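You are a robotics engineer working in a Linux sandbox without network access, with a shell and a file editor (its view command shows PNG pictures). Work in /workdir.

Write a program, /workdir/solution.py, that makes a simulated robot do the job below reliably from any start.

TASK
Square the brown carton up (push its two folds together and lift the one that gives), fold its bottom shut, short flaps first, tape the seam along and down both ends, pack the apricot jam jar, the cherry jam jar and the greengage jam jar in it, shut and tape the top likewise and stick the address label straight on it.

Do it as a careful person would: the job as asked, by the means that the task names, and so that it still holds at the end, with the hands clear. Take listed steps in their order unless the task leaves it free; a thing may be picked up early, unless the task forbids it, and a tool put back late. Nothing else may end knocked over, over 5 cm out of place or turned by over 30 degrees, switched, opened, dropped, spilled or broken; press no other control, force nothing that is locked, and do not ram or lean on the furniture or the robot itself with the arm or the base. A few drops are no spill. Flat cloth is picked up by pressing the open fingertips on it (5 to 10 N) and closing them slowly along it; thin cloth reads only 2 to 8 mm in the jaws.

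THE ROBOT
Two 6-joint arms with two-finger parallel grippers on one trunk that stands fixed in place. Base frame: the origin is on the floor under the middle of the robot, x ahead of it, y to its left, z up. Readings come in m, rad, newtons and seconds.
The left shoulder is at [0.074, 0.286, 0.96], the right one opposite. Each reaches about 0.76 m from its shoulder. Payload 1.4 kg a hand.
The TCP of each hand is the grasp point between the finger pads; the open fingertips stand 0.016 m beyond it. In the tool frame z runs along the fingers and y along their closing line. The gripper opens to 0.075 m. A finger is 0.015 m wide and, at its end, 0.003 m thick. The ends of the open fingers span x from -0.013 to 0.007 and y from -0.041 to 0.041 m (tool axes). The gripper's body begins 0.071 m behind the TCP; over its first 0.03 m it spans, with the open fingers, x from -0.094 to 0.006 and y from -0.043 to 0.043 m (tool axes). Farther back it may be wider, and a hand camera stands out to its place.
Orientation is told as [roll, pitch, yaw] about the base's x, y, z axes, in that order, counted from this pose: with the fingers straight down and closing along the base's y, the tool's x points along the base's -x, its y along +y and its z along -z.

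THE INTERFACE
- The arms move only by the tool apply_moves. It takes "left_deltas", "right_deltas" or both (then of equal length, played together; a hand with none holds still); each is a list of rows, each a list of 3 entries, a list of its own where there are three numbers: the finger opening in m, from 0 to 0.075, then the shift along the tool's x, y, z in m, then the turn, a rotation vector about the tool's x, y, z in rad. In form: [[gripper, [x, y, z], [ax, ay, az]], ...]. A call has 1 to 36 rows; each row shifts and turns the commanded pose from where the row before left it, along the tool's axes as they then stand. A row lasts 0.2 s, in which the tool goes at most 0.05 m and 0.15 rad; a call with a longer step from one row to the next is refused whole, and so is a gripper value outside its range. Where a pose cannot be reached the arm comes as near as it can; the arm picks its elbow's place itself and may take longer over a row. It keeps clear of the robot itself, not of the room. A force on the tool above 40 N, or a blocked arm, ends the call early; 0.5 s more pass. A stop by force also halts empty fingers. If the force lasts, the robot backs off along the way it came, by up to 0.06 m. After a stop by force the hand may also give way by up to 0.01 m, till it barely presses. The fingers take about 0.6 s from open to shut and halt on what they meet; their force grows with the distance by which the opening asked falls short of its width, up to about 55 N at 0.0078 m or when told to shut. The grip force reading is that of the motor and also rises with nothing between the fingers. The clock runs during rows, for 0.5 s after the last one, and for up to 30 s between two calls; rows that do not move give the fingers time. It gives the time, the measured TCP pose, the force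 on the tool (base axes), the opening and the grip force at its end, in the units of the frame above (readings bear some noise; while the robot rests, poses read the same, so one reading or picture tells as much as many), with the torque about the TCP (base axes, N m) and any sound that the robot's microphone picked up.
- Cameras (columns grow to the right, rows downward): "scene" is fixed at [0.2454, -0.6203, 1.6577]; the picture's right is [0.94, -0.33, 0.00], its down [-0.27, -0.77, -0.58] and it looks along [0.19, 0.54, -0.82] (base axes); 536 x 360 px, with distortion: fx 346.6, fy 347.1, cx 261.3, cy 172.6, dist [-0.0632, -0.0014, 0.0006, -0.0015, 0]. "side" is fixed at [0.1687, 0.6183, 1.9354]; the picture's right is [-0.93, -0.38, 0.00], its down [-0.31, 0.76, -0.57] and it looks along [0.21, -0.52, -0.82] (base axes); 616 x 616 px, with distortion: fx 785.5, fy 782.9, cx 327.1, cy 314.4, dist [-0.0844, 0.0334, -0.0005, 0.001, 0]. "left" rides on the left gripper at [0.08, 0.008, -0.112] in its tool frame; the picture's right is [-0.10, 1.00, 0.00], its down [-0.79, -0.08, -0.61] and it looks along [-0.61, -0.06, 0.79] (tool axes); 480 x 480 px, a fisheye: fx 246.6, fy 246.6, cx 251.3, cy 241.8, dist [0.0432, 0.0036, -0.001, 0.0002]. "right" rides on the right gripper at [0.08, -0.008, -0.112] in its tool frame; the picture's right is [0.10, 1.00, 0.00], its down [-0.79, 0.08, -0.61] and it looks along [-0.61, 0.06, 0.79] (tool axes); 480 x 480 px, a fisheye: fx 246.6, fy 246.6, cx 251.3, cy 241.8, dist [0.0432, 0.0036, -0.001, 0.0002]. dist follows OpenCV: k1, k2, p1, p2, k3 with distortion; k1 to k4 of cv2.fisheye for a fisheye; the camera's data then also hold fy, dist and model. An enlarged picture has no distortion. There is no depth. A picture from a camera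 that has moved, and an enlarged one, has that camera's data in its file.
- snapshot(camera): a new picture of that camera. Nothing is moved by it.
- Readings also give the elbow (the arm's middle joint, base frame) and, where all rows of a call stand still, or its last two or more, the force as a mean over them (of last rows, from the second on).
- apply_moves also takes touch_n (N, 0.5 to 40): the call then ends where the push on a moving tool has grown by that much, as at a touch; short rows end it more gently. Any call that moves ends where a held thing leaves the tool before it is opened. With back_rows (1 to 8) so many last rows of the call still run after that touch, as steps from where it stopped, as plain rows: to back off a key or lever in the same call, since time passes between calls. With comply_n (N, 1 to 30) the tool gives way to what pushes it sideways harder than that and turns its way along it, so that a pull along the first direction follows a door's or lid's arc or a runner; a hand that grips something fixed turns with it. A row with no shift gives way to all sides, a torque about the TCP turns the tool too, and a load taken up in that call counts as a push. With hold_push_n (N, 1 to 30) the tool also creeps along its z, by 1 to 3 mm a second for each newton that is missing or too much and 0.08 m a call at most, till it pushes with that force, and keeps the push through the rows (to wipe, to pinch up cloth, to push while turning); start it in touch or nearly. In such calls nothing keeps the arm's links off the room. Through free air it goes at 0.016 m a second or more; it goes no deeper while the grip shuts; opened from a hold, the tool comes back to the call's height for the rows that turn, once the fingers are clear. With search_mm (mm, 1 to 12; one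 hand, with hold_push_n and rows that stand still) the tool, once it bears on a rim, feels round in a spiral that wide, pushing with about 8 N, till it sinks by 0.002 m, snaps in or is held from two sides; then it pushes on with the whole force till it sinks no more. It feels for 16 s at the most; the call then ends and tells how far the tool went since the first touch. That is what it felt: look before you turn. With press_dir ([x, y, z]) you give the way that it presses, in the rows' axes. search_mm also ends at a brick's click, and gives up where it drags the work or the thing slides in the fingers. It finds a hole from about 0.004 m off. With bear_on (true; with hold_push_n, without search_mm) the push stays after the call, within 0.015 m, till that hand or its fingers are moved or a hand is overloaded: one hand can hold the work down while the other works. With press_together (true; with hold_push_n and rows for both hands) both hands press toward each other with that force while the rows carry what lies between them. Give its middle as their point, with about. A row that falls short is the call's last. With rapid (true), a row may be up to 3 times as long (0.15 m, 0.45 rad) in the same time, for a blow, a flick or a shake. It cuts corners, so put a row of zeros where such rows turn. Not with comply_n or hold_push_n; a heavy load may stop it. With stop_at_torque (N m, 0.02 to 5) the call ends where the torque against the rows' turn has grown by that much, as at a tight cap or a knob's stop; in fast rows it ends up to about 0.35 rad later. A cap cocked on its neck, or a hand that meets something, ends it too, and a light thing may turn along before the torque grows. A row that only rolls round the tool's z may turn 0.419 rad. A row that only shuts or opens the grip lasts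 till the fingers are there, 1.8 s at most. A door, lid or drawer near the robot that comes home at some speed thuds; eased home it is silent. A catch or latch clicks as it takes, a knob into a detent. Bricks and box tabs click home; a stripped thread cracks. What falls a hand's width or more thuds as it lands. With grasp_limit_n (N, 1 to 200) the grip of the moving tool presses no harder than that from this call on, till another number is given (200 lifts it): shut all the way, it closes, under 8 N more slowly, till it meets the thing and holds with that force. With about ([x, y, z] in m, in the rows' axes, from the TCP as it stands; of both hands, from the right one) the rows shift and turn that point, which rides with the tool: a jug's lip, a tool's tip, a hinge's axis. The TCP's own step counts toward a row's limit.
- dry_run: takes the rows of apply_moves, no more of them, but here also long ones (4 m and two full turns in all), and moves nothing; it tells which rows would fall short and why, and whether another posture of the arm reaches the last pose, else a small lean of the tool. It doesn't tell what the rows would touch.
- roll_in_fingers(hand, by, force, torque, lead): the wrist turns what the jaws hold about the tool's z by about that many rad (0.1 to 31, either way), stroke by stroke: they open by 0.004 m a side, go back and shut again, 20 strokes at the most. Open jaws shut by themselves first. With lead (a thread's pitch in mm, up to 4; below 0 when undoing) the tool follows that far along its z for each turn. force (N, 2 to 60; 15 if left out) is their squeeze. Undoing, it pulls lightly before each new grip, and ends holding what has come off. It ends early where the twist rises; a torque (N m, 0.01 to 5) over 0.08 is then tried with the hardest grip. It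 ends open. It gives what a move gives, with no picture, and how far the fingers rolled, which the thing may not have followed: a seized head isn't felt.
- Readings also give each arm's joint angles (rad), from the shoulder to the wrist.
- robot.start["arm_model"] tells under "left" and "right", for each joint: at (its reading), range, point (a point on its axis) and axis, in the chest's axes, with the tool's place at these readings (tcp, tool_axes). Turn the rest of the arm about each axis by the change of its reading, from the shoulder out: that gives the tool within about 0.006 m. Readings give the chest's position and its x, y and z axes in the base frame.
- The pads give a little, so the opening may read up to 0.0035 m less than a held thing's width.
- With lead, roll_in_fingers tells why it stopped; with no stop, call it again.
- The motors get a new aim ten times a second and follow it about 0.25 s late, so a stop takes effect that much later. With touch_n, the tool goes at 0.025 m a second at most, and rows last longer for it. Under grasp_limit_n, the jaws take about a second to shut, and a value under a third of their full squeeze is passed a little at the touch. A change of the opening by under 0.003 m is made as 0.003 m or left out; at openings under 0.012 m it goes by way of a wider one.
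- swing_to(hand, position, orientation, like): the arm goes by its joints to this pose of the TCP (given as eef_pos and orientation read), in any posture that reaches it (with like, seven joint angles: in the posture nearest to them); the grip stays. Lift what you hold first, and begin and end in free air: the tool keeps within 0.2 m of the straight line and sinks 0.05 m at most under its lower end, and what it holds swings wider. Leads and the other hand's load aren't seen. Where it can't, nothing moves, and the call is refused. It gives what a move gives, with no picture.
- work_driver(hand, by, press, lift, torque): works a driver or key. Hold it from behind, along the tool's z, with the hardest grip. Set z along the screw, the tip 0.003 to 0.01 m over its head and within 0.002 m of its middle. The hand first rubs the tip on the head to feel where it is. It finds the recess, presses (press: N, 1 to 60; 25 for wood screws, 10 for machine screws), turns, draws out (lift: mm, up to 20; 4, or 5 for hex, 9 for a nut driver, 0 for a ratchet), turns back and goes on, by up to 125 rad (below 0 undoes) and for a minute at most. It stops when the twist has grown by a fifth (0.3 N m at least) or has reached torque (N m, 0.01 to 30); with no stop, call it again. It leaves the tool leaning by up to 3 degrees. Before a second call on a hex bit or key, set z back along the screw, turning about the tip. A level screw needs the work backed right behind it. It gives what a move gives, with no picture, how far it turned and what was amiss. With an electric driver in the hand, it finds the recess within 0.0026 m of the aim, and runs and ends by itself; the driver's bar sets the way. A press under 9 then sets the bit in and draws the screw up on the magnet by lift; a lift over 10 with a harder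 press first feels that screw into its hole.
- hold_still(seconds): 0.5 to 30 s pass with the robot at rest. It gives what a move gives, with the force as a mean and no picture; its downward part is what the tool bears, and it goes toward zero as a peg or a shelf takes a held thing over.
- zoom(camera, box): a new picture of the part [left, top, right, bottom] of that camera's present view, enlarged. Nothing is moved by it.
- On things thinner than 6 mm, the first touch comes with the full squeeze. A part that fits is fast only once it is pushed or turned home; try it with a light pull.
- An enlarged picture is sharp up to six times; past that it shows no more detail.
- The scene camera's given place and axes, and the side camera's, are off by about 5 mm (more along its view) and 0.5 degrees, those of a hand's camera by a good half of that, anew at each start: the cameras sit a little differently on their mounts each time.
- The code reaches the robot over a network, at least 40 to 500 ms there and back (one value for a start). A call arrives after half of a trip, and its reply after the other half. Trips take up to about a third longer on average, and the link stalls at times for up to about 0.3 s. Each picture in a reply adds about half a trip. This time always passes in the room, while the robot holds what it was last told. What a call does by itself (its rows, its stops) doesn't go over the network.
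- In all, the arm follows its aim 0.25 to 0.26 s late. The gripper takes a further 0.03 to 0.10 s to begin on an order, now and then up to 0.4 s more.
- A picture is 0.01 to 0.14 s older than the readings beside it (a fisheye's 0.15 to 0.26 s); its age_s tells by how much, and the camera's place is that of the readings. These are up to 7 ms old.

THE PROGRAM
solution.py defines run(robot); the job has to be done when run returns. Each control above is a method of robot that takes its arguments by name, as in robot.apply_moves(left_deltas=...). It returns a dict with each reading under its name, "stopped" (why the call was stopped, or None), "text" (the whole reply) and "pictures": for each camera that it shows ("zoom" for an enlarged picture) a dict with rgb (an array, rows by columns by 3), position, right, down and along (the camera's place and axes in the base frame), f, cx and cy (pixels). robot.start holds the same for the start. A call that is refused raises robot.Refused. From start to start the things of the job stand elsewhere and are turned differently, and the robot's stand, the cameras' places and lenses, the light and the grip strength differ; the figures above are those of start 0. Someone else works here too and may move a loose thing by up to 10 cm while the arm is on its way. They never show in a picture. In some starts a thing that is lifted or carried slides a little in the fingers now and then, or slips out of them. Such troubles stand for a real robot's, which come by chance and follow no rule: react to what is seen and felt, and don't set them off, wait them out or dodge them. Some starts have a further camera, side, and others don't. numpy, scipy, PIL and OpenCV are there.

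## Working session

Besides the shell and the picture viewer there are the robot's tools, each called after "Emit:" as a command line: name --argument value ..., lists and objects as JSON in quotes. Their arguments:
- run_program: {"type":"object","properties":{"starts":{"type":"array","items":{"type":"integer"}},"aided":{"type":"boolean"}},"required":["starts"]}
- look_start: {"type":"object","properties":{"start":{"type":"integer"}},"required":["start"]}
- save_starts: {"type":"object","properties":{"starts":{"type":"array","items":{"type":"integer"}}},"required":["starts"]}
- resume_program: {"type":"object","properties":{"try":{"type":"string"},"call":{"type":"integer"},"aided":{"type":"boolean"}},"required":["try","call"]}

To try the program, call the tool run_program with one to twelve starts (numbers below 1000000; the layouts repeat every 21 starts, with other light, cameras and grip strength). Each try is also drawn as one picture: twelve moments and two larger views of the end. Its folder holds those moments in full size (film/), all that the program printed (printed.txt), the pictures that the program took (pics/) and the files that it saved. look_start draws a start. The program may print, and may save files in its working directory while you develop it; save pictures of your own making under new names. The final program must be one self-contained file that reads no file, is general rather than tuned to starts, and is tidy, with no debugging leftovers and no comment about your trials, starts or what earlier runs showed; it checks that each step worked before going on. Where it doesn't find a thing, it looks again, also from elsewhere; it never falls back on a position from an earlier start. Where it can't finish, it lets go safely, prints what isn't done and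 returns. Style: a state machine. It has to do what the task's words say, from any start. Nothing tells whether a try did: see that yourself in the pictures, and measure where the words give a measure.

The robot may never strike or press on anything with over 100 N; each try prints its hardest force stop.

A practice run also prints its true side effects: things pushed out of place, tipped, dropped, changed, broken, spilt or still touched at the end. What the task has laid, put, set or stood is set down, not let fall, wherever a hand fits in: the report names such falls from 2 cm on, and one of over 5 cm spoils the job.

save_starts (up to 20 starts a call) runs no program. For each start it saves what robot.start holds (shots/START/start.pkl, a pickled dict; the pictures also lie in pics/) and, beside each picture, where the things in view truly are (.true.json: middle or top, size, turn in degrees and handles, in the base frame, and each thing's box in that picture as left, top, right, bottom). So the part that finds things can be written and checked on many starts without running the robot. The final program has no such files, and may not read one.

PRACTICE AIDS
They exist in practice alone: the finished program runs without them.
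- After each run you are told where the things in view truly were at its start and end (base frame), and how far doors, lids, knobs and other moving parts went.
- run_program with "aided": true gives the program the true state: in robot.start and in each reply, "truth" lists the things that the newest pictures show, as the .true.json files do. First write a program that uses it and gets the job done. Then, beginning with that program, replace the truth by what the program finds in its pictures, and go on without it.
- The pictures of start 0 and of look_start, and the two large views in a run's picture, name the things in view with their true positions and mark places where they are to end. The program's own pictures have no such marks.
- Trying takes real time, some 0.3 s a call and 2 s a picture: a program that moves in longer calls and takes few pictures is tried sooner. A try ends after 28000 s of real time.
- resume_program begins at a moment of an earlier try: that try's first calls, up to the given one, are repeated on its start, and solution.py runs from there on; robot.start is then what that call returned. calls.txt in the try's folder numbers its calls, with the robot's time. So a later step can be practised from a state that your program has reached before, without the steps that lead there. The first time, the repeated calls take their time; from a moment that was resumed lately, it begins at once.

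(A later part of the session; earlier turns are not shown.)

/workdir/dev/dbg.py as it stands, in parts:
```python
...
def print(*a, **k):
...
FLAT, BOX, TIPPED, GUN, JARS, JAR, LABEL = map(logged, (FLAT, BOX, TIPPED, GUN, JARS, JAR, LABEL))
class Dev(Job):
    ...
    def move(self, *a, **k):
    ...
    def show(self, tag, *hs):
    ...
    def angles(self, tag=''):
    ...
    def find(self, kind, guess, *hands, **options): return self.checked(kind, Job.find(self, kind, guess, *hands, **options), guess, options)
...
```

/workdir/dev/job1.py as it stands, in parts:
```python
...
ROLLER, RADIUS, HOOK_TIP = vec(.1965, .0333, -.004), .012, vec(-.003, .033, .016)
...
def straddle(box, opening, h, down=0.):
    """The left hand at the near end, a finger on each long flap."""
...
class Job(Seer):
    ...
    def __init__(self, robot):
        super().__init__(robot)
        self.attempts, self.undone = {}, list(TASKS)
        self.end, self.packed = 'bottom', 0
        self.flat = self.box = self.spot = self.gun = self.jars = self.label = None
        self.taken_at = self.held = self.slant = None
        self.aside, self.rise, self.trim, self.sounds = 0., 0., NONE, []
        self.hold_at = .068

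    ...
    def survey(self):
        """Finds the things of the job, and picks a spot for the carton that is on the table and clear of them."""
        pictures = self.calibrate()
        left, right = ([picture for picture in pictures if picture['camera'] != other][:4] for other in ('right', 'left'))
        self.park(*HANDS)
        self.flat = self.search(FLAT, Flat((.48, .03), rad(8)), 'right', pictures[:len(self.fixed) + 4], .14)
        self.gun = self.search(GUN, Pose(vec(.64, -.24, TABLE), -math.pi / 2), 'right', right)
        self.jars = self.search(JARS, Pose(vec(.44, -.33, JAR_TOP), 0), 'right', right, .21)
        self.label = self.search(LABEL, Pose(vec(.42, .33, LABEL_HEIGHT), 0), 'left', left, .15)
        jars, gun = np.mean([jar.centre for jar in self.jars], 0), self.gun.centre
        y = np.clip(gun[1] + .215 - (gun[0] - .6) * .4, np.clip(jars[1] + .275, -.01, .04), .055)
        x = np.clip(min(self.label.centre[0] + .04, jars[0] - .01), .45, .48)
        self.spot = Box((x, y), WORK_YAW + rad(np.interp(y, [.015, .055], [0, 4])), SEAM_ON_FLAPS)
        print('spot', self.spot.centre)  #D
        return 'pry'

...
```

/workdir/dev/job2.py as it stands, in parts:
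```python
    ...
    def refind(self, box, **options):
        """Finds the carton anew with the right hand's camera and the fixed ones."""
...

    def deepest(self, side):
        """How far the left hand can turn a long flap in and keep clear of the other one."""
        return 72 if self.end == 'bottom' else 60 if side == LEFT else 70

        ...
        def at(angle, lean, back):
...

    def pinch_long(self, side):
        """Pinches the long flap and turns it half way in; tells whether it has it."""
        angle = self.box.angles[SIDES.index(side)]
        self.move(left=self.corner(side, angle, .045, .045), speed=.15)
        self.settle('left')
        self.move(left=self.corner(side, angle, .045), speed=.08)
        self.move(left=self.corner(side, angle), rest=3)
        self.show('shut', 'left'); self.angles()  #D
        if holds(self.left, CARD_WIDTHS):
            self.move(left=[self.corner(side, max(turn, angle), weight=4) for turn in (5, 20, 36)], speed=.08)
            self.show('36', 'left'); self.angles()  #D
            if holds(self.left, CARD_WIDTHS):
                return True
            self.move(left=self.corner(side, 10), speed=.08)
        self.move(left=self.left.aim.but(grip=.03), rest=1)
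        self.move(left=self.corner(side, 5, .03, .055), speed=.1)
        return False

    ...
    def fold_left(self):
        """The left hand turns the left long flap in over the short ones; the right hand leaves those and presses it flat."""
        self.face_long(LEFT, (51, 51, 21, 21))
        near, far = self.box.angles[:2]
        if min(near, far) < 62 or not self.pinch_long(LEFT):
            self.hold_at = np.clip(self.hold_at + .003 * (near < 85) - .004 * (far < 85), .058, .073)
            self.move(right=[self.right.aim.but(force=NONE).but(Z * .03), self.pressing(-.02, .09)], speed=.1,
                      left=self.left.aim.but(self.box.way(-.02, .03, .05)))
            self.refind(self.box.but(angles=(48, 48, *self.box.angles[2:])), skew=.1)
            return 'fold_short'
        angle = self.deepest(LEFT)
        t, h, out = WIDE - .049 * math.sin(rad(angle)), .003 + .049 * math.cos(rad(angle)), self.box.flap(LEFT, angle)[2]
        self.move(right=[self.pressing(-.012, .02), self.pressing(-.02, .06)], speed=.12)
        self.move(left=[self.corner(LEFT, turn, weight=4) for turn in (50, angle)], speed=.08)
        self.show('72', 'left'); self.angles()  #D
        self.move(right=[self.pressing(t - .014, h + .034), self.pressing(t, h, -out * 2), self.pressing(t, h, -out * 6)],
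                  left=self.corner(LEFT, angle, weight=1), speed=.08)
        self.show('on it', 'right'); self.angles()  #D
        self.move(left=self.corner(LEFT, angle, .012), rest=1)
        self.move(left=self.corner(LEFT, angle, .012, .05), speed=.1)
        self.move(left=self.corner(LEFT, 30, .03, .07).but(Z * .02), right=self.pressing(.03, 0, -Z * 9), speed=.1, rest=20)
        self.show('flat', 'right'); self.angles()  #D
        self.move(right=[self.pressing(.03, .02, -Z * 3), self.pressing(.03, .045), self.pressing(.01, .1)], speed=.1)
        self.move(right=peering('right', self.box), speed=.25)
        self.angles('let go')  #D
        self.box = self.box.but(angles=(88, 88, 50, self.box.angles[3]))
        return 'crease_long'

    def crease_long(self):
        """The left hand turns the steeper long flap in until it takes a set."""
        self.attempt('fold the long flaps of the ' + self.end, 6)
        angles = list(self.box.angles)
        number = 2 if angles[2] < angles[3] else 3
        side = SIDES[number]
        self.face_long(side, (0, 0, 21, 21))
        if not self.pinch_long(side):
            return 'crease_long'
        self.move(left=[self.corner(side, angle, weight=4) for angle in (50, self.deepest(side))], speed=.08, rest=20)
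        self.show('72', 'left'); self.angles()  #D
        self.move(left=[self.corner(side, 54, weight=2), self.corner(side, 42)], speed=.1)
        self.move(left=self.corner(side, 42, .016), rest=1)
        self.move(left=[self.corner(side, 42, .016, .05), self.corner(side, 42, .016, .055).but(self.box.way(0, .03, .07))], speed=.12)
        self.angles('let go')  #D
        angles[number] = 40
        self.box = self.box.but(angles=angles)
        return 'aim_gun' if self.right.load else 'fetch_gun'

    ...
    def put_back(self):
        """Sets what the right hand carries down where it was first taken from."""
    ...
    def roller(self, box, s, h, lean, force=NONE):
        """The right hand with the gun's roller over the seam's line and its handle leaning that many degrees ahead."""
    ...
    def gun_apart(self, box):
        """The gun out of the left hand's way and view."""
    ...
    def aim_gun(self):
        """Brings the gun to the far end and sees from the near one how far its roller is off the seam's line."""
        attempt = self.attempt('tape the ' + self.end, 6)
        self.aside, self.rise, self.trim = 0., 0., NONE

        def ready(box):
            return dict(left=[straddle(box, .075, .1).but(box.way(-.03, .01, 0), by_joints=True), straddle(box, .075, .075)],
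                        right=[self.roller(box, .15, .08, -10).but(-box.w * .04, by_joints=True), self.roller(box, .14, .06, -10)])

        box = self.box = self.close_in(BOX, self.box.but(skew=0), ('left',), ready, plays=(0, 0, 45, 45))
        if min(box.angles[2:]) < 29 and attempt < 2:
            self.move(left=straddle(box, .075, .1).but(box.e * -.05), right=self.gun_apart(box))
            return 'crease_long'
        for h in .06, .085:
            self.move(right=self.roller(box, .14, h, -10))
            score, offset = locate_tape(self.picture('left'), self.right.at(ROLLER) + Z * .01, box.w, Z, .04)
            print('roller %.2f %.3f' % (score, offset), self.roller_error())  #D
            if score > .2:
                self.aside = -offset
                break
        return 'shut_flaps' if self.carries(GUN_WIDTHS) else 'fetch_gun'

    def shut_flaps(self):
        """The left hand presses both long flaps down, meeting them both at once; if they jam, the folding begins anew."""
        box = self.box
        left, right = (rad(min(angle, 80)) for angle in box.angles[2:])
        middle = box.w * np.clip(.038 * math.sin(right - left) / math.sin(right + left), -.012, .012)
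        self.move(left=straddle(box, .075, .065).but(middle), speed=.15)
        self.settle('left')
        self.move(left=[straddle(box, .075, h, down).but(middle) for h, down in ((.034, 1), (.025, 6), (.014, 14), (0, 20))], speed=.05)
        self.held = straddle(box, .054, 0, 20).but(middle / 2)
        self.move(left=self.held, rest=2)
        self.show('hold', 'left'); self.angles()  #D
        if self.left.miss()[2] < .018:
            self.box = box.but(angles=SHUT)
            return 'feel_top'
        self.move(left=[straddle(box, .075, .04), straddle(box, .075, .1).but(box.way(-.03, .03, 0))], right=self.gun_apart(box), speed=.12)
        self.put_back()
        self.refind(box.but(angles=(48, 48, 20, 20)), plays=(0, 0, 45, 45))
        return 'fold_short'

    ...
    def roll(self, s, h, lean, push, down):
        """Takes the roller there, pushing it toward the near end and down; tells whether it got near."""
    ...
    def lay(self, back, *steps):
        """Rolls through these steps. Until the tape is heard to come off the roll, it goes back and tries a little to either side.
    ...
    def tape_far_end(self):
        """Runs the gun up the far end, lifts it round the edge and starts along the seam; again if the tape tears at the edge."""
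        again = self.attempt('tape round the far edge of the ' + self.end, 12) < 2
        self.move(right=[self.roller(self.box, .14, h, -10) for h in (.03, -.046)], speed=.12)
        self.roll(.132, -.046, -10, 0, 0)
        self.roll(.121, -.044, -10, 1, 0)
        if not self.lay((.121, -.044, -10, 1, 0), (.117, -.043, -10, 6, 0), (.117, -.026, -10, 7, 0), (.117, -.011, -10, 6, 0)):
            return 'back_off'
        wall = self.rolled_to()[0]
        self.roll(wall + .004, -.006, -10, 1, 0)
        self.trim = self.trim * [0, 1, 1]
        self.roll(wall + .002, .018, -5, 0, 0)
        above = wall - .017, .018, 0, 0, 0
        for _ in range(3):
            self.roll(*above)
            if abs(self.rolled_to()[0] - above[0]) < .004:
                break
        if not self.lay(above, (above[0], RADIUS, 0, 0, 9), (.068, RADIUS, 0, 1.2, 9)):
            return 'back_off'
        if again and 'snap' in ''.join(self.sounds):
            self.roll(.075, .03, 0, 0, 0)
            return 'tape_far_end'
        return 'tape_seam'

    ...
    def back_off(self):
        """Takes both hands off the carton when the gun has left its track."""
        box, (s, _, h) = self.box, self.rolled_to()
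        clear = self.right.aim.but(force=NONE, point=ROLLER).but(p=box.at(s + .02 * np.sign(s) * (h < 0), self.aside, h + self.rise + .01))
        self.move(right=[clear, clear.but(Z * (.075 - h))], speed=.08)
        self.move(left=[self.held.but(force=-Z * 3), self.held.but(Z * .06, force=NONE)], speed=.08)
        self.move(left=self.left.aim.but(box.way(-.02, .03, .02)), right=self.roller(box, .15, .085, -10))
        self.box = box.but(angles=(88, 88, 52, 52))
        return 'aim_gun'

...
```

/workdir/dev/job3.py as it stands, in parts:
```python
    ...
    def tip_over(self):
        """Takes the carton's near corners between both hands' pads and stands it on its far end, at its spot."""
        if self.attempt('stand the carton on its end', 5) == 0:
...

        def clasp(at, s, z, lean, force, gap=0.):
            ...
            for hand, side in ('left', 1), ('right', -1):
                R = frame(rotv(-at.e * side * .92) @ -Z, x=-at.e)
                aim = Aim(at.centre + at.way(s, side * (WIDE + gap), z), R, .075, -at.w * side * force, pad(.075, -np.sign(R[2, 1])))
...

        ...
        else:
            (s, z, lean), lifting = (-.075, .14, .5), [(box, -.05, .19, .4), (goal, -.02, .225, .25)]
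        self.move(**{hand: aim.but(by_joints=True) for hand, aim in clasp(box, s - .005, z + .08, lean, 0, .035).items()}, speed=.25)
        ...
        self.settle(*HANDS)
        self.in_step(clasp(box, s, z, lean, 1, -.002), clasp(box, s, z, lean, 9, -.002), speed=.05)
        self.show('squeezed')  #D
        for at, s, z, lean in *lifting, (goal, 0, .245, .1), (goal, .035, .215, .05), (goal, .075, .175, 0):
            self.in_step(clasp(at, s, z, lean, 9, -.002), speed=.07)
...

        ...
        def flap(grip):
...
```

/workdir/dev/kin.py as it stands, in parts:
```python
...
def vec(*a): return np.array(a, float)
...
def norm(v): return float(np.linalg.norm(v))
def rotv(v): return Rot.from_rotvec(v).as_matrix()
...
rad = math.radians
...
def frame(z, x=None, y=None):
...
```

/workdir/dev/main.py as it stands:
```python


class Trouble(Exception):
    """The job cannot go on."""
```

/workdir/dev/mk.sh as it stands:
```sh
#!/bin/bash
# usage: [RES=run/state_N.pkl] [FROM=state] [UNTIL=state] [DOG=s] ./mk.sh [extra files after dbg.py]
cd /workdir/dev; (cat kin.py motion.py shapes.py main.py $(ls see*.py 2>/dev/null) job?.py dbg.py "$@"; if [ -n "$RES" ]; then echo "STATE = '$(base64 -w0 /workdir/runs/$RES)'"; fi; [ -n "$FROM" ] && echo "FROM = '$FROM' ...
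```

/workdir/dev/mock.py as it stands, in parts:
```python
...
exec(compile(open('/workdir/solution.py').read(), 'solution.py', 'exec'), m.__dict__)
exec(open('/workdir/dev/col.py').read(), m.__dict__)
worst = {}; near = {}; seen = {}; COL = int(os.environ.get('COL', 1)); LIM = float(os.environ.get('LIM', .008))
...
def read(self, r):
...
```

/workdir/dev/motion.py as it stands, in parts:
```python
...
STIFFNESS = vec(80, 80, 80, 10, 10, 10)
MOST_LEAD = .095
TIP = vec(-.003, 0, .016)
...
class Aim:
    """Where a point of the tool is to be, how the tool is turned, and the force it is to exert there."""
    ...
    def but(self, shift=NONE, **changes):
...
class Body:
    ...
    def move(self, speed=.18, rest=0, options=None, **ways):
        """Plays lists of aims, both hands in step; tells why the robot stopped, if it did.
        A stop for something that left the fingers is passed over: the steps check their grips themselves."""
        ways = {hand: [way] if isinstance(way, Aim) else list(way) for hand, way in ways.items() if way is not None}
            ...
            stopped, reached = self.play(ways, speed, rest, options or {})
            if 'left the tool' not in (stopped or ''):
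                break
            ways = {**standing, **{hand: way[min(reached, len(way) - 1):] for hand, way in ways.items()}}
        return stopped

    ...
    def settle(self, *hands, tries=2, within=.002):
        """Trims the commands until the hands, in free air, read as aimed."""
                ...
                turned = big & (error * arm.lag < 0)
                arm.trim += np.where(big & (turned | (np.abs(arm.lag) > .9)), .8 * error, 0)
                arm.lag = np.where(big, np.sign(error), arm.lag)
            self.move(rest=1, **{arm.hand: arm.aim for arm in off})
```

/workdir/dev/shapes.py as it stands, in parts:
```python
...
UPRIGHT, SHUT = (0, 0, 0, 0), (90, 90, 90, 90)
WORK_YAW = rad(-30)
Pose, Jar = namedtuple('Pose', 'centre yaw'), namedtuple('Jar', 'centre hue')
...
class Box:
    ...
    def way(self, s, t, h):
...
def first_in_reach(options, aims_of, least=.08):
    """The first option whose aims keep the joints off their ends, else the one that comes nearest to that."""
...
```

```bash
cd /workdir; mkdir -p dev/bak096 && cp dev/{kin,motion,shapes,main,see0,see1,see2,see3,job0,job1,job2,job3,dbg}.py dev/bak096/; python3 - <<'E'
import re
def sub(f, a, b, n=1):
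    s = open('/workdir/dev/'+f).read(); assert s.count(a) >= 1, (f, a); assert n == 0 or s.count(a) == n, (f, a, s.count(a))
    open('/workdir/dev/'+f, 'w').write(s.replace(a, b))
sub('motion.py', "                arm.trim += np.where(big & (turned | (np.abs(arm.lag) > .9)), .8 * error, 0)\n",
 "                arm.trim = np.clip(arm.trim + np.where(big & (turned | (np.abs(arm.lag) > .9)), .8 * error, 0), -MOST_TRIM, MOST_TRIM)\n")
sub('motion.py', "MOST_LEAD = .095", "MOST_LEAD, MOST_TRIM = .095, vec(.02, .025, .03, .04, .04, .04)")
sub('motion.py', '''        A stop for something that left the fingers is passed over: the steps check their grips themselves."""''',
 '''        It goes on after a stop for something that left the fingers, since the steps check their grips themselves,
        and after one for a loaded arm that hangs behind its command with nothing in its way."""''')
sub('motion.py', '''            if 'left the tool' not in (stopped or ''):
                break
''', '''            if 'blocked' in (stopped or '') and self.right.load and norm(self.right.force) < 12:
                options = dict(rapid=True)
            elif 'left the tool' not in (stopped or ''):
                break
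''')
sub('shapes.py', 'WORK_YAW = rad(-30)', 'WORK_YAW = rad(-28)')
sub('job1.py', '[.015, .055], [0, 4]', '[.015, .055], [0, 3]')
sub('job1.py', 'self.taken_at = self.held = self.slant = None', 'self.taken_at = self.held = self.slant = self.lean = None')
s = open('/workdir/dev/job2.py').read()
a, b = s.index('    def deepest(self, side):'), s.index('    def pinch_long(self, side):')
s = s[:a] + '''    def deepest(self):
        """How far the left hand can turn a long flap in and keep clear of the other one."""
        return 72 if self.end == 'bottom' else 59

    def corner(self, side, angle, grip=0, back=0., weight=0., box=None, lean=None):
        """The left hand at the near corner of a long flap that stands at that angle."""
        box, lean = box or self.box, lean or self.lean
        hinge, up, _ = box.flap(side, angle)
        R = frame(box.e * math.sin(lean) - up * math.cos(lean), x=-up)
        return Aim(hinge - box.e * (.077 if side == LEFT else .083) + up * .044 - R[:, 2] * back, R, grip, -Z * weight, TIP)

    def face_long(self, side, plays):
        """Brings the left hand before a long flap, looks at the carton and picks a lean that is in reach throughout."""
        def poses(lean):
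            return [('left', self.corner(side, angle, back=back, lean=lean)) for angle, back in ((0, .055), (self.deepest() + 1, 0), (44, .05))]

        self.lean = first_in_reach(np.arange(1.3, .84, -.05), poses, .06)
        self.move(left=self.corner(side, 0, .045, .055), speed=.15, rest=1)
        self.box = self.find(BOX, self.box.but(skew=0), 'left', *self.fixed, plays=plays)
        self.lean = first_in_reach(np.arange(1.3, .84, -.05), poses, .06)
        print('lean', self.lean)  #D

    def strayed(self, box):
        """Whether the carton stands too far off its spot to be taped."""
        return norm(box.centre - self.spot.centre) > .034 or not -.085 < box.yaw - self.spot.yaw < .22

''' + s[b:]
open('/workdir/dev/job2.py', 'w').write(s)
sub('job2.py', 'self.deepest(LEFT)', 'self.deepest()')
sub('job2.py', '''        """The left hand turns the steeper long flap in until it takes a set."""''', '''        """The left hand turns the steeper long flap in until it takes a set; by it, it also draws a strayed carton to its spot."""''')
sub('job2.py', '''for angle in (50, self.deepest(side))], speed=.08, rest=20)
        self.show('72', 'left'); self.angles()  #D
        self.move(left=[self.corner(side, 54, weight=2), self.corner(side, 42)], speed=.1)
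        self.move(left=self.corner(side, 42, .016), rest=1)
        self.move(left=[self.corner(side, 42, .016, .05), self.corner(side, 42, .016, .055).but(self.box.way(0, .03, .07))], speed=.12)
        self.angles('let go')  #D
        angles[number] = 40
''', '''for angle in (48, self.deepest())], speed=.08, rest=20)
        self.show('72', 'left'); self.angles()  #D
        angle = angles[number] = self.deepest() * .57
        self.move(left=[self.corner(side, angle + 12, weight=2), self.corner(side, angle)], speed=.1)
        if self.strayed(self.box):
            self.box = self.spot.but(seam=self.box.seam)
            self.move(left=self.corner(side, angle, weight=-.5), speed=.05)
            self.settle('left')
            self.show('drawn', 'left'); self.angles()  #D
        self.move(left=self.corner(side, angle, .016), rest=1)
        self.move(left=[self.corner(side, angle, .016, .05), self.corner(side, angle, .016, .055).but(self.box.way(0, .03, .07))], speed=.12)
        self.angles('let go')  #D
''')
sub('job2.py', '''        if min(box.angles[2:]) < 29 and attempt < 2:
            self.move(left=straddle(box, .075, .1).but(box.e * -.05), right=self.gun_apart(box))
''', '''        if (min(box.angles[2:]) < 21 or self.strayed(box)) and attempt < 2 and self.held is None:
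            self.move(left=straddle(box, .075, .1).but(box.e * -.05), right=self.gun_apart(self.spot.but(seam=box.seam + .02)))
''')
sub('job2.py', '''        self.put_back()
        self.refind(box.but(angles=(48, 48, 20, 20))''', '''        self.held = None
        self.put_back()
        self.refind(box.but(angles=(48, 48, 20, 20))''')
sub('job2.py', '''        self.put_back()
        self.gun = self.find''', '''        self.held = None
        self.put_back()
        self.gun = self.find''')
sub('job2.py', '''right=[self.roller(box, .15, .08, -10).but(-box.w * .04, by_joints=True), self.roller(box, .14, .06, -10)])''', '''right=[self.roller(box, .14, .085, 0).but(-box.w * .04, by_joints=True), self.roller(box, .135, .06, -4)])''')
sub('job2.py', "self.move(right=self.roller(box, .14, h, -10))\n            score", "self.move(right=self.roller(box, .135, h, -4))\n            score")
sub('job2.py', "right=self.roller(box, .15, .085, -10))", "right=self.roller(box, .14, .085, 0))")
sub('job2.py', "self.move(right=[self.roller(self.box, .14, h, -10) for h in (.03, -.046)], speed=.12)", "self.move(right=[self.roller(self.box, .14, h, lean) for h, lean in ((.03, -5), (-.046, -10))], speed=.12)")
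sub('job2.py', '''(.117, -.011, -10, 6, 0)):''', '''(.117, -.009, -10, 6, 0)):''')
sub('job2.py', "self.roll(wall + .004, -.006, -10, 1, 0)", "self.roll(wall + .004, -.005, -10, 1, 0)")
sub('job2.py', "above = wall - .017, .018, 0, 0, 0", "above = wall - .02, .018, 0, 0, 0")
sub('job2.py', "self.lay(above, (above[0], RADIUS, 0, 0, 9), (.068", "self.lay(above, (above[0], .008, 0, 0, 1.9), (above[0], RADIUS, 0, .8, 9), (.068")
sub('job3.py', "rotv(-at.e * side * .92)", "rotv(-at.e * side * CL[0])")
sub('job3.py', "(-.075, .14, .5), [", "(CL[2], CL[3], .5), [")
sub('job3.py', "lean, 9, -.002)", "lean, CL[1], -.002)", 0)
sub('main.py', "class Trouble", "CL = .8, 6.5, -.072, .143\n\n\nclass Trouble")
E
DOG=600 dev/mk.sh; cd dev; cat mockall.sh; timeout 120 python3 mock.py 8 5 | tail -12 | cut -c1-200; sed -n '/^def run/,$p' dbg.py
```

```text
ok
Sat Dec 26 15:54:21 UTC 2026
#!/bin/bash
cd /workdir/dev; (OMP_NUM_THREADS=1 timeout 500 python3 mock.py 0 1 2 3 4 5 6 7 8 9 > /tmp/ma.txt 2>&1 &  OMP_NUM_THREADS=1 timeout 500 python3 mock.py 10 11 12 13 14 15 16 17 18 19 > /tmp/mb.txt 2>&1; wait); cat /tmp/ma.txt /tmp/mb.txt | grep -v -e LEAD -e blade -e 'table roll' -e 'tape_seam 0 GUARD  -[12]mm' -e 'TRUNK  -\?[0-9]mm' -e 'finger [4-8]mm'
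pack 1741 MARGIN right 0.01 [0.66 1.32 0.4  1.41 1.23 1.07] [0.405 0.086 0.831] (start 8) n=2
pack 1743 MARGIN right 0.02 [0.66 1.36 0.41 1.38 1.24 1.08] [0.404 0.084 0.808] (start 5) n=2
pack 1745 MARGIN right 0.01 [0.66 1.37 0.4  1.38 1.24 1.08] [0.404 0.085 0.806] (start 8) n=2
pack 1747 MARGIN right 0.02 [0.66 1.36 0.41 1.38 1.24 1.08] [0.404 0.084 0.808] (start 5) n=2
pack 1748 MARGIN right 0.01 [0.66 1.3  0.39 1.43 1.23 1.07] [0.404 0.084 0.84 ] (start 5) n=2
pinch_long 0 left TRUNK  -2mm line 1320 (start 8) n=2
crease_long 0 left TRUNK  1mm line 1370 (start 8) n=2
shut_flaps 0 left LEAD  -3mm line 1478 (start 5) n=2
pack 0 right cherry jam jar finger 7mm line 1735 (start 5) n=1
pack 0 right greengage jam jar finger 6mm line 1735 (start 5) n=1
tape_near_end 0 left LEAD  -0mm line 1585 (start 5) n=1
fetch_label 0 left label feeder finger 6mm line 1775 (start 5) n=1
def run(robot):
    global BODY
    b = BODY = Dev(robot); b.last = robot.start; b.clock = 0
    if STATE:
        import io
        class U(pickle.Unpickler):
            def find_class(s, m, n): return globals()[n] if n in globals() and not m.startswith('numpy') else super().find_class(m, n)
        b.__dict__.update(U(io.BytesIO(base64.b64decode(STATE))).load()); ZEROS.update(b.zeros)
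    else:
        b.T = b.T0 = b.TT = {t['name'].replace('brown carton ', ''): t for t in robot.start.get('truth', [])}
    b.state = FROM or b.state; trail = []
    for _ in range(120):
        if b.state in (None, UNTIL): break
        try:
            trail.append(b.state); b.state = getattr(b, b.state)()
        except (Trouble, robot.Refused) as e:
            print('TROUBLE', b.state, b.n, e); b.look(*b.fixed); b.let_go(); break
        b.mark(b.state)
    counts = {k: v + 1 for k, v in b.attempts.items() if v and not (k.startswith('crease') and v == 1)}
    print('END', trail[-1], 't=%s' % b.clock, 'retries', counts, 'undone', len(b.undone), b.undone[:2])
```

```bash
cd /workdir; RES=096_start28/state_201.pkl UNTIL=turn_over DOG=300 dev/mk.sh; sed -i 's/for _ in range(120):/for _ in range(2):/' solution.py
```

```text
ok
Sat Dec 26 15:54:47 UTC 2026
```

Emit:
resume_program --try "096_start28" --call 201 --aided true

```text
start 28: the program ran to its end; ended at 380 s after 21 calls; force stops 0; side effects: none; picture: runs/097_start28/film.png
truly, at the start (base frame, m): brown carton middle [0.407, 0.108, 0.742], turned -77.0 degrees; apricot jam jar middle [0.352, -0.3, 0.782], turned -87.0 degrees; brown carton inside top [0.366, 0.098, 0.818], turned -77.0 degrees; cherry jam jar middle [0.359, -0.41, 0.782], turned -87.0 degrees; greengage jam jar middle [0.44, -0.35, 0.782], turned -87.0 degrees; address label middle [0.359, 0.315, 0.815], turned -83.0 degrees; brown carton left bottom flap middle [0.32, 0.119, 0.748], turned to 0.0 degrees (shut 90.0, open 0.0); brown carton front bottom flap middle [0.323, 0.088, 0.742], turned to 0.0 degrees (shut 90.0, open 0.0); brown carton left wall middle [0.401, 0.137, 0.748], turned to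 2.0 degrees (shut 90.0, open 0.0); jam board middle [0.395, -0.353, 0.746], turned -87.0 degrees; brown carton back bottom flap middle [0.357, -0.058, 0.751], turned to 0.0 degrees (shut 90.0, open 0.0); brown carton left top flap middle [0.481, 0.156, 0.748], turned to 0.0 degrees (shut 90.0, open 0.0); brown carton front top flap middle [0.491, 0.128, 0.742], turned to 0.0 degrees (shut 90.0, open 0.0); brown carton back wall middle [0.442, -0.038, 0.751], turned to 178.0 degrees (shut 90.0, open 0.0); label feeder middle [0.385, 0.318, 0.777], turned -83.0 degrees; brown carton back top flap middle [0.526, -0.018, 0.751], turned to 0.0 degrees (shut 90.0, open 0.0)
truly, at the end (base frame, m): brown carton middle [0.472, -0.099, 0.848], turned 60.0 degrees; apricot jam jar middle [0.352, -0.3, 0.782], turned -87.0 degrees; cherry jam jar middle [0.359, -0.41, 0.782], turned -87.0 degrees; greengage jam jar middle [0.44, -0.35, 0.782], turned -87.0 degrees; address label middle [0.359, 0.315, 0.815], turned -83.0 degrees; brown carton left top flap middle [0.438, 0.008, 0.956], turned to -1.1 degrees (shut 90.0, open 0.0); brown carton left wall middle [0.51, -0.032, 0.955], turned to 89.7 degrees (shut 90.0, open 0.0); brown carton left bottom flap middle [0.549, -0.054, 0.917], turned to 89.9 degrees (shut 90.0, open 0.0); brown carton front top flap middle [0.397, -0.056, 0.848], turned to 0.4 degrees (shut 90.0, open 0.0); brown carton back top flap middle [0.472, 0.077, 0.849], turned to 0.5 degrees (shut 90.0, open 0.0); brown carton front bottom flap middle [0.533, -0.089, 0.849], turned to 90.2 degrees (shut 90.0, open 0.0); brown carton back wall middle [0.548, 0.035, 0.849], turned to 90.3 degrees (shut 90.0, open 0.0); label feeder middle [0.385, 0.318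, 0.777], turned -83.0 degrees; brown carton right bottom flap middle [0.549, -0.053, 0.78], turned to 89.9 degrees (shut 90.0, open 0.0); brown carton right top flap middle [0.439, 0.009, 0.743], turned to 1.2 degrees (shut 90.0, open 0.0); brown carton right wall middle [0.51, -0.031, 0.742], turned to 89.7 degrees (shut 90.0, open 0.0)
truly, parts that move: brown carton left bottom flap turns from 90 (shut) to 0 (open) degrees: 0 at the start, 0 to 96 on the way, 89.9 at the end; brown carton front bottom flap turns from 90 (shut) to 0 (open) degrees: 0 at the start, -1.7 to 90.3 on the way, 90.2 at the end; brown carton left wall turns from 90 (shut) to 0 (open) degrees: 2 at the start, 2 to 134.9 on the way, 89.7 at the end; brown carton back bottom flap turns from 90 (shut) to 0 (open) degrees: 0 at the start, -10.9 to 90.3 on the way, 90.2 at the end; brown carton left top flap turns from 90 (shut) to 0 (open) degrees: 0 at the start, -1.8 to 0.5 on the way, -1.1 at the end; brown carton front top flap turns from 90 (shut) to 0 (open) degrees: 0 at the start, 0 to 3.2 on the way, 0.4 at the end; brown carton back wall turns from 90 (shut) to 0 (open) degrees: 178 at the start, 45.1 to 178 on the way, 90.3 at the end; brown carton back top flap turns from 90 (shut) to 0 (open) degrees: 0 at the start, -1.1 to 1.9 on the way, 0.5 at the end
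END tip_over t=379.4 retries {} undone 6 ['pack the apricot jam jar', 'pack the cherry jam jar']
wall 72 s
```

```bash
cd /workdir; cat runs/097_start28/log.txt | sed -E 's/deg \[[^]]*\]//; s/ +/ /g; s/ bbf.*rw=[0-9]+//' | cut -c1-150; RES=096_start25/state_143.pkl UNTIL=return_gun DOG=400 dev/mk.sh; sed -i 's/for _ in range(120):/for _ in range(8):/' solution.py
```

```text
 see [206] carton lrss 0.025 score 0.25 (0.447 -0.017) yaw -24.3 skew -0.02 [90, 90, 90, 90] | err -8 -4 yaw -2.3 skew -0.03 true 90 90 90 90 0.5s
 see [206] carton lrss 0.12 score 0.24 (0.447 -0.017) yaw -24.4 skew -0.03 [90, 90, 90, 90] | err -8 -4 yaw -2.4 skew -0.03 true 90 90 90 90 2.0s
squeezed l p [0.417 0.084 0.882] err [ 5. 4. -1.] F [ 4.2 6. -0.1] w 0.0751 m 0.66
squeezed r p [ 0.352 -0.055 0.884] err [2. 1. 1.] F [-3.7 -8. -0.2] w 0.0751 m 0.58
z 0.19 l p [0.435 0.072 0.932] err [4. 0. 2.] F [-0.3 6.2 -1.1] w 0.0751 m 0.64
z 0.19 r p [ 0.371 -0.067 0.929] err [ 1. -2. -1.] F [-3.7 -6.8 -1.7] w 0.0751 m 0.80
 [0.486, -0.027, 0.931] -23.0 tilt 88
z 0.225 l p [0.479 0.063 0.968] err [ 9. -2. 3.] F [-0.2 5.8 -1.2] w 0.0751 m 0.08
z 0.225 r p [ 0.395 -0.066 0.967] err [ 0. -1. 2.] F [-5.6 -5.8 -0.5] w 0.0751 m 1.04
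 [0.51, -0.039, 0.934] -33.0 tilt 91
z 0.245 l p [0.49 0.058 0.975] err [ 3. 3. -10.] F [6.3 3.9 0.4] w 0.0751 m 0.11
z 0.245 r p [ 0.411 -0.074 0.991] err [-1. 1. 6.] F [-5. -5.7 -1.3] w 0.0751 m 1.04
 [0.487, -0.026, 0.907] -57.0 tilt 94
z 0.215 l p [0.518 0.04 0.955] err [0. 2. 0.] F [-0.8 6.1 -1.8] w 0.0751 m 0.08
z 0.215 r p [ 0.439 -0.092 0.959] err [-3. 1. 4.] F [-5.6 -6. -1.5] w 0.0751 m 1.05
 [0.528, -0.042, 0.887] -25.0 tilt 89
z 0.175 l p [0.552 0.023 0.923] err [-0. 5. 8.] F [1.8 8.9 2.1] w 0.0751 m 0.12
z 0.175 r p [ 0.476 -0.108 0.933] err [-2. 4. 18.] F [-6.8 -6.8 2.3] w 0.0751 m 0.97
 None None tilt 90
 see [222] carton on its end lrss 0.1 score 0.43 (0.471 -0.013) yaw -29.7 skew 0.00 [0, 0, 0, 0] | 1.0s
 see [222] carton lrss 0.1 score 0.12 (0.490 -0.026) yaw -29.4 skew 0.00 [90, 90, 90, 90] | err -20 6 yaw -89.4 skew -0.00 true 90 90 90 90 BAD 1.5s
 see [222] carton on its end lrss 0.025 score 0.43 (0.471 -0.013) yaw -29.8 skew 0.00 [0, 0, 0, 0] | 0.4s
 see [222] carton on its end lrss 0.12 score 0.43 (0.471 -0.013) yaw -29.7 skew 0.00 [0, 0, 0, 0] | 1.2s
== turn_over call 222 t=379.4
END tip_over t=379.4 retries {} undone 6 ['pack the apricot jam jar', 'pack the cherry jam jar']
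wall 72 s
ok
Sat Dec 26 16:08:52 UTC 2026
```

Emit:
resume_program --try "096_start25" --call 143 --aided true

```text
start 25: the program ran to its end; ended at 376 s after 60 calls; force stops 0; side effects: parcel gun is still touched; picture: runs/098_start25/film.png
truly, at the start (base frame, m): brown carton middle [0.5, 0.125, 0.742], turned -90.0 degrees; apricot jam jar middle [0.418, -0.24, 0.782], turned -80.0 degrees; brown carton inside top [0.458, 0.125, 0.818], turned -90.0 degrees; cherry jam jar middle [0.437, -0.348, 0.782], turned -80.0 degrees; greengage jam jar middle [0.511, -0.279, 0.782], turned -80.0 degrees; address label middle [0.424, 0.35, 0.815], turned -90.0 degrees; jam board middle [0.467, -0.287, 0.746], turned -80.0 degrees; brown carton right bottom flap middle [0.418, -0.055, 0.744], turned to -0.0 degrees (shut 90.0, open 0.0); brown carton back bottom flap middle [0.414, -0.025, 0.751], turned to 0.0 degrees (shut 90.0, open 0.0); label feeder middle [0.45, 0.35, 0.777], turned -90.0 degrees; brown carton right wall middle [0.5, -0.055, 0.744], turned to 2.0 degrees (shut 90.0, open 0.0); brown carton back wall middle [0.5, -0.025, 0.751], turned to 178.0 degrees (shut 90.0, open 0.0); brown carton right top flap middle [0.583, -0.055, 0.744], turned to -0.0 degrees (shut 90.0, open 0.0); brown carton back top flap middle [0.587, -0.025, 0.751], turned to 0.0 degrees (shut 90.0, open 0.0); red tape gun middle [0.67, -0.245, 0.769], turned -90.0 degrees; brown carton front bottom flap middle [0.414, 0.125, 0.742], turned to 0.0 degrees (shut 90.0, open 0.0)
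truly, at the end (base frame, m): brown carton middle [0.418, -0.067, 0.864], turned -27.0 degrees; apricot jam jar middle [0.418, -0.24, 0.782], turned -80.0 degrees; brown carton inside top [0.454, 0.001, 0.906], turned -27.0 degrees; cherry jam jar middle [0.437, -0.348, 0.782], turned -80.0 degrees; greengage jam jar middle [0.511, -0.279, 0.782], turned -80.0 degrees; address label middle [0.424, 0.35, 0.815], turned -90.0 degrees; red tape gun middle [0.614, -0.154, 1.136], turned -93.0 degrees; brown carton left bottom flap middle [0.393, 0.032, 0.908], turned to 89.9 degrees (shut 90.0, open 0.0); brown carton back bottom flap middle [0.472, 0.035, 0.912], turned to 90.2 degrees (shut 90.0, open 0.0); brown carton front bottom flap middle [0.436, -0.033, 0.912], turned to 90.2 degrees (shut 90.0, open 0.0); brown carton left wall middle [0.359, 0.05, 0.864], turned to 89.6 degrees (shut 90.0, open 0.0); brown carton right bottom flap middle [0.515, -0.031, 0.908], turned to 89.9 degrees (shut 90.0, open 0.0); brown carton back wall middle [0.49, 0.069, 0.864], turned to 90.4 degrees (shut 90.0, open 0.0); brown carton left top flap middle [0.359, 0.05, 0.782], turned to -1.1 degrees (shut 90.0, open 0.0); brown carton right wall middle [0.549, -0.048, 0.864], turned to 89.6 degrees (shut 90.0, open 0.0); brown carton back top flap middle [0.49, 0.069, 0.778], turned to -0.0 degrees (shut 90.0, open 0.0)
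truly, parts that move: brown carton right bottom flap turns from 90 (shut) to 0 (open) degrees: -0 at the start, -0.3 to 96.9 on the way, 89.9 at the end; brown carton back bottom flap turns from 90 (shut) to 0 (open) degrees: 0 at the start, -10.2 to 90.3 on the way, 90.2 at the end; brown carton right wall turns from 90 (shut) to 0 (open) degrees: 2 at the start, 2 to 135 on the way, 89.6 at the end; brown carton back wall turns from 90 (shut) to 0 (open) degrees: 178 at the start, 45 to 178 on the way, 90.4 at the end; brown carton right top flap turns from 90 (shut) to 0 (open) degrees: -0 at the start, -0 to 1 on the way, 0.8 at the end; brown carton back top flap turns from 90 (shut) to 0 (open) degrees: 0 at the start, -4 to 3.7 on the way, -0 at the end; brown carton front bottom flap turns from 90 (shut) to 0 (open) degrees: 0 at the start, -1.3 to 90.3 on the way, 90.2 at the end; brown carton left bottom flap turns from 90 (shut) to 0 (open) degrees: 0 at the start, -0.5 to 102.2 on the way, 89.9 at the end
END check_tape t=375.7 retries {} undone 6 ['pack the apricot jam jar', 'pack the cherry jam jar']
wall 223 s
```

```bash
cd /workdir; cat runs/098_start25/log.txt | sed -E 's/deg \[[^]]*\]//; s/ +/ /g; s/; the comm.*//; s/\. / /g' | grep -v '^ bbf' | cut -c1-110 | head -60; cat > dev/final.sh <<'E'
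#!/bin/bash
cd /workdir/dev; cat kin.py motion.py shapes.py main.py see?.py job?.py | grep -v '#D$' > /workdir/solution.py; python3 -m py_compile /workdir/solution.py && echo ok; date
E
chmod +x dev/final.sh
```

```text
!! [145] stopped in row 2 (right hand): the arm was blocked
!! [146] stopped in row 4 (right hand): the arm was blocked
!! [147] stopped in row 4 (right hand): the arm was blocked
 see [148] carton l 0.025 score 0.45 (0.444 0.004) yaw -26.5 skew 0.01 [88, 88, 47, 39] | err -9 1 yaw 1.5 ske
roller 0.36 -0.015 [ 12 -9 -11.]
== shut_flaps call 150 t=278.5
hold l p [0.368 0.038 0.912] err [-5 1 -2.] F [-0.7 -1.9 21.1] w 0.055 m 0.85
== feel_top call 155 t=286.2
level [ 95 -11 17.] true [108 -20 12.] 
== tape_far_end call 158 t=291.7
!! [160] stopped in row 2 (right hand): the arm was blocked
!! [161] stopped in row 9 (right hand): the arm was blocked
!! [162] stopped in row 9 (right hand): the arm was blocked
roll 0.132 -0.046 -10 0 0 at [134 15 -54.] true [148 5 -54.] F [ 1 -1 -4.] 
roll 0.121 -0.044 -10 1 0 at [121 19 -45.] true [134 8 -48.] F [ 3 2 -4.] 
roll 0.117 -0.043 -10 6 0 at [112 18 -43.] true [129 5 -46.] F [ 9 3 -4.] rip
roll 0.117 -0.026 -10 7 0 at [110 13 -29.] true [130 3 -33.] F [ 7 1 -6.] rip
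roll 0.117 -0.009 -10 6 0 at [111 13 -7.] true [130 -0 -11.] F [ 5 0 -5.] rip
!! [167] stopped in row 3 (right hand): the arm was blocked
!! [168] stopped in row 9 (right hand): the arm was blocked
roll 0.115 -0.005 -10 1 0 at [112 14 5.] true [129 3 1.] F [ 3 2 -3.] 
roll 0.113 0.018 -5 0 0 at [116 18 20.] true [131 6 16.] F [ 3 2 -3.] 
!! [171] stopped in row 5 (right hand): the arm was blocked
!! [172] stopped in row 9 (right hand): the arm was blocked
!! [173] stopped in row 9 (right hand): the arm was blocked
roll 0.091 0.018 0 0 0 at [92 15 13.] true [107 3 12.] F [-0 -0 -1.] rip
roll 0.091 0.008 0 0 1.9 at [97 19 15.] true [111 8 12.] F [2 2 0.] 
roll 0.091 0.012 0 0.8 9 at [92 16 11.] true [109 6 11.] F [3 1 3.] 
roll 0.068 0.012 0 1.2 9 at [64 11 11.] true [81 0 12.] F [2 1 6.] rip
== tape_seam call 176 t=329.1
roll 0.048 0.012 0 1.2 9 at [47 14 11.] true [65 3 12.] F [3 1 5.] rip
roll 0.027 0.012 0 1.2 9 at [26 16 12.] true [42 5 12.] F [2 0 4.] rip
steady l p [0.447 0.062 0.912] err [-8 3 -2.] F [-0.2 2.3 21 ] w 0.0513 m 0.56
roll -0.015 0.012 16 1.2 9 at [-21 14 11.] true [-0 3 12.] F [1 1 4.] rip
roll -0.050 0.012 36 1.2 9 at [-54 13 9.] true [-32 4 12.] F [2 2 4.] rip, rip
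== tape_near_end call 182 t=343.2
roll -0.072 0.012 54 1.2 9 at [-71 17 6.] true [-47 8 11.] F [ 2 -1 4.] rip
roll -0.090 0.012 54 1.2 7 at [-92 19 8.] true [-71 9 12.] F [ 1 -1 1.] rip
roll -0.098 0.011 54 1.2 6 at [-98 18 10.] true [-76 10 12.] F [1 1 2.] 
roll -0.104 0.010 54 1.2 6 at [-103 17 9.] true [-81 7 12.] F [0 2 1.] rip
roll -0.110 0.009 54 1.2 6 at [-110 16 9.] true [-88 8 12.] F [ 2 -0 2.] 
roll -0.116 0.008 54 1.2 6 at [-121 16 7.] true [-100 8 9.] F [-2 -1 2.] 
roll -0.122 0.007 54 1.2 6 at [-134 -3 -38.] true [-114 -13 -36.] F [-0 0 -3.] 
roll -0.129 -0.038 54 -4 0 at [-126 21 -41.] true [-110 13 -42.] F [-4 0 -3.] 
roll -0.126 -0.041 54 -6 0 at [-124 21 -38.] true [-112 13 -43.] F [-6 2 -5.] rip
roll -0.126 -0.034 54 -6 0 at [-124 19 -34.] true [-112 12 -40.] F [-6 2 -6.] rip
roll -0.126 -0.048 54 -6 0 at [-125 18 -45.] true [-110 12 -47.] F [-6 -0 -2.] rip
roll -0.126 -0.048 42 -2 0 at [-124 16 -46.] true [-113 7 -52.] F [-3 0 -5.] 
!! [195] stopped in row 6 (right hand): the arm was blocked
!! [196] stopped in row 7 (right hand): the arm was blocked
!! [197] stopped in row 7 (right hand): the arm was blocked
roll -0.126 -0.048 32 -2 0 at [-135 7 -58.] true [-120 -2 -61.] F [-1 0 -3.] snap
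left the carton 
== check_tape call 198 t=370.9
 see [202] carton l 0.025 score 0.30 (0.448 -0.000) yaw -26.7 skew 0.01 [90, 90, 90, 90] | err -6 -1 yaw 0.3 s
tape [[0.302, 0.0], [0.413, 0.0]]
== return_gun call 203 t=375.7
END check_tape t=375.7 retries {} undone 6 ['pack the apricot jam jar', 'pack the cherry jam jar']
wall 223 s
```

```bash
cd /workdir; python3 - <<'E'
def sub(f, a, b, n=1):
    s = open('/workdir/dev/'+f).read(); assert s.count(a) >= 1, (f, a); assert n == 0 or s.count(a) == n, (f, a, s.count(a))
    open('/workdir/dev/'+f, 'w').write(s.replace(a, b))
sub('motion.py', '''                options = dict(rapid=True)
''', '''                stopped = None
''')
sub('job3.py', "CL[0]", ".8"); sub('job3.py', "CL[2], CL[3]", "-.072, .143"); sub('job3.py', "CL[1]", "6.5", 0)
sub('main.py', "CL = .8, 6.5, -.072, .143\n\n\n", "")
sub('job3.py', "(goal, 0, .245, .1), (goal, .035", "(goal, 0, .24, .1), (goal, .035")
E
grep -h '^wall' runs/096_start*/log.txt | tr '\n' ' '; DOG=2450 dev/mk.sh; cd dev; OMP_NUM_THREADS=1 timeout 60 python3 mock.py 3 | tail -4 | cut -c1-150
```

```text
wall 2280 s wall 2059 s wall 2247 s wall 1001 s wall 1100 s wall 2179 s wall 1795 s wall 2269 s wall 2308 s wall 2197 s wall 2384 s wall 1325 s ok
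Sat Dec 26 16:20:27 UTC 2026
pinch_long 0 left TRUNK  1mm line 1317 (start 3) n=1
crease_long 0 left TRUNK  4mm line 1367 (start 3) n=1
fetch_label 0 left TRUNK  4mm line 1771 (start 3) n=1
fetch_label 0 left label feeder finger 6mm line 1772 (start 3) n=1
```

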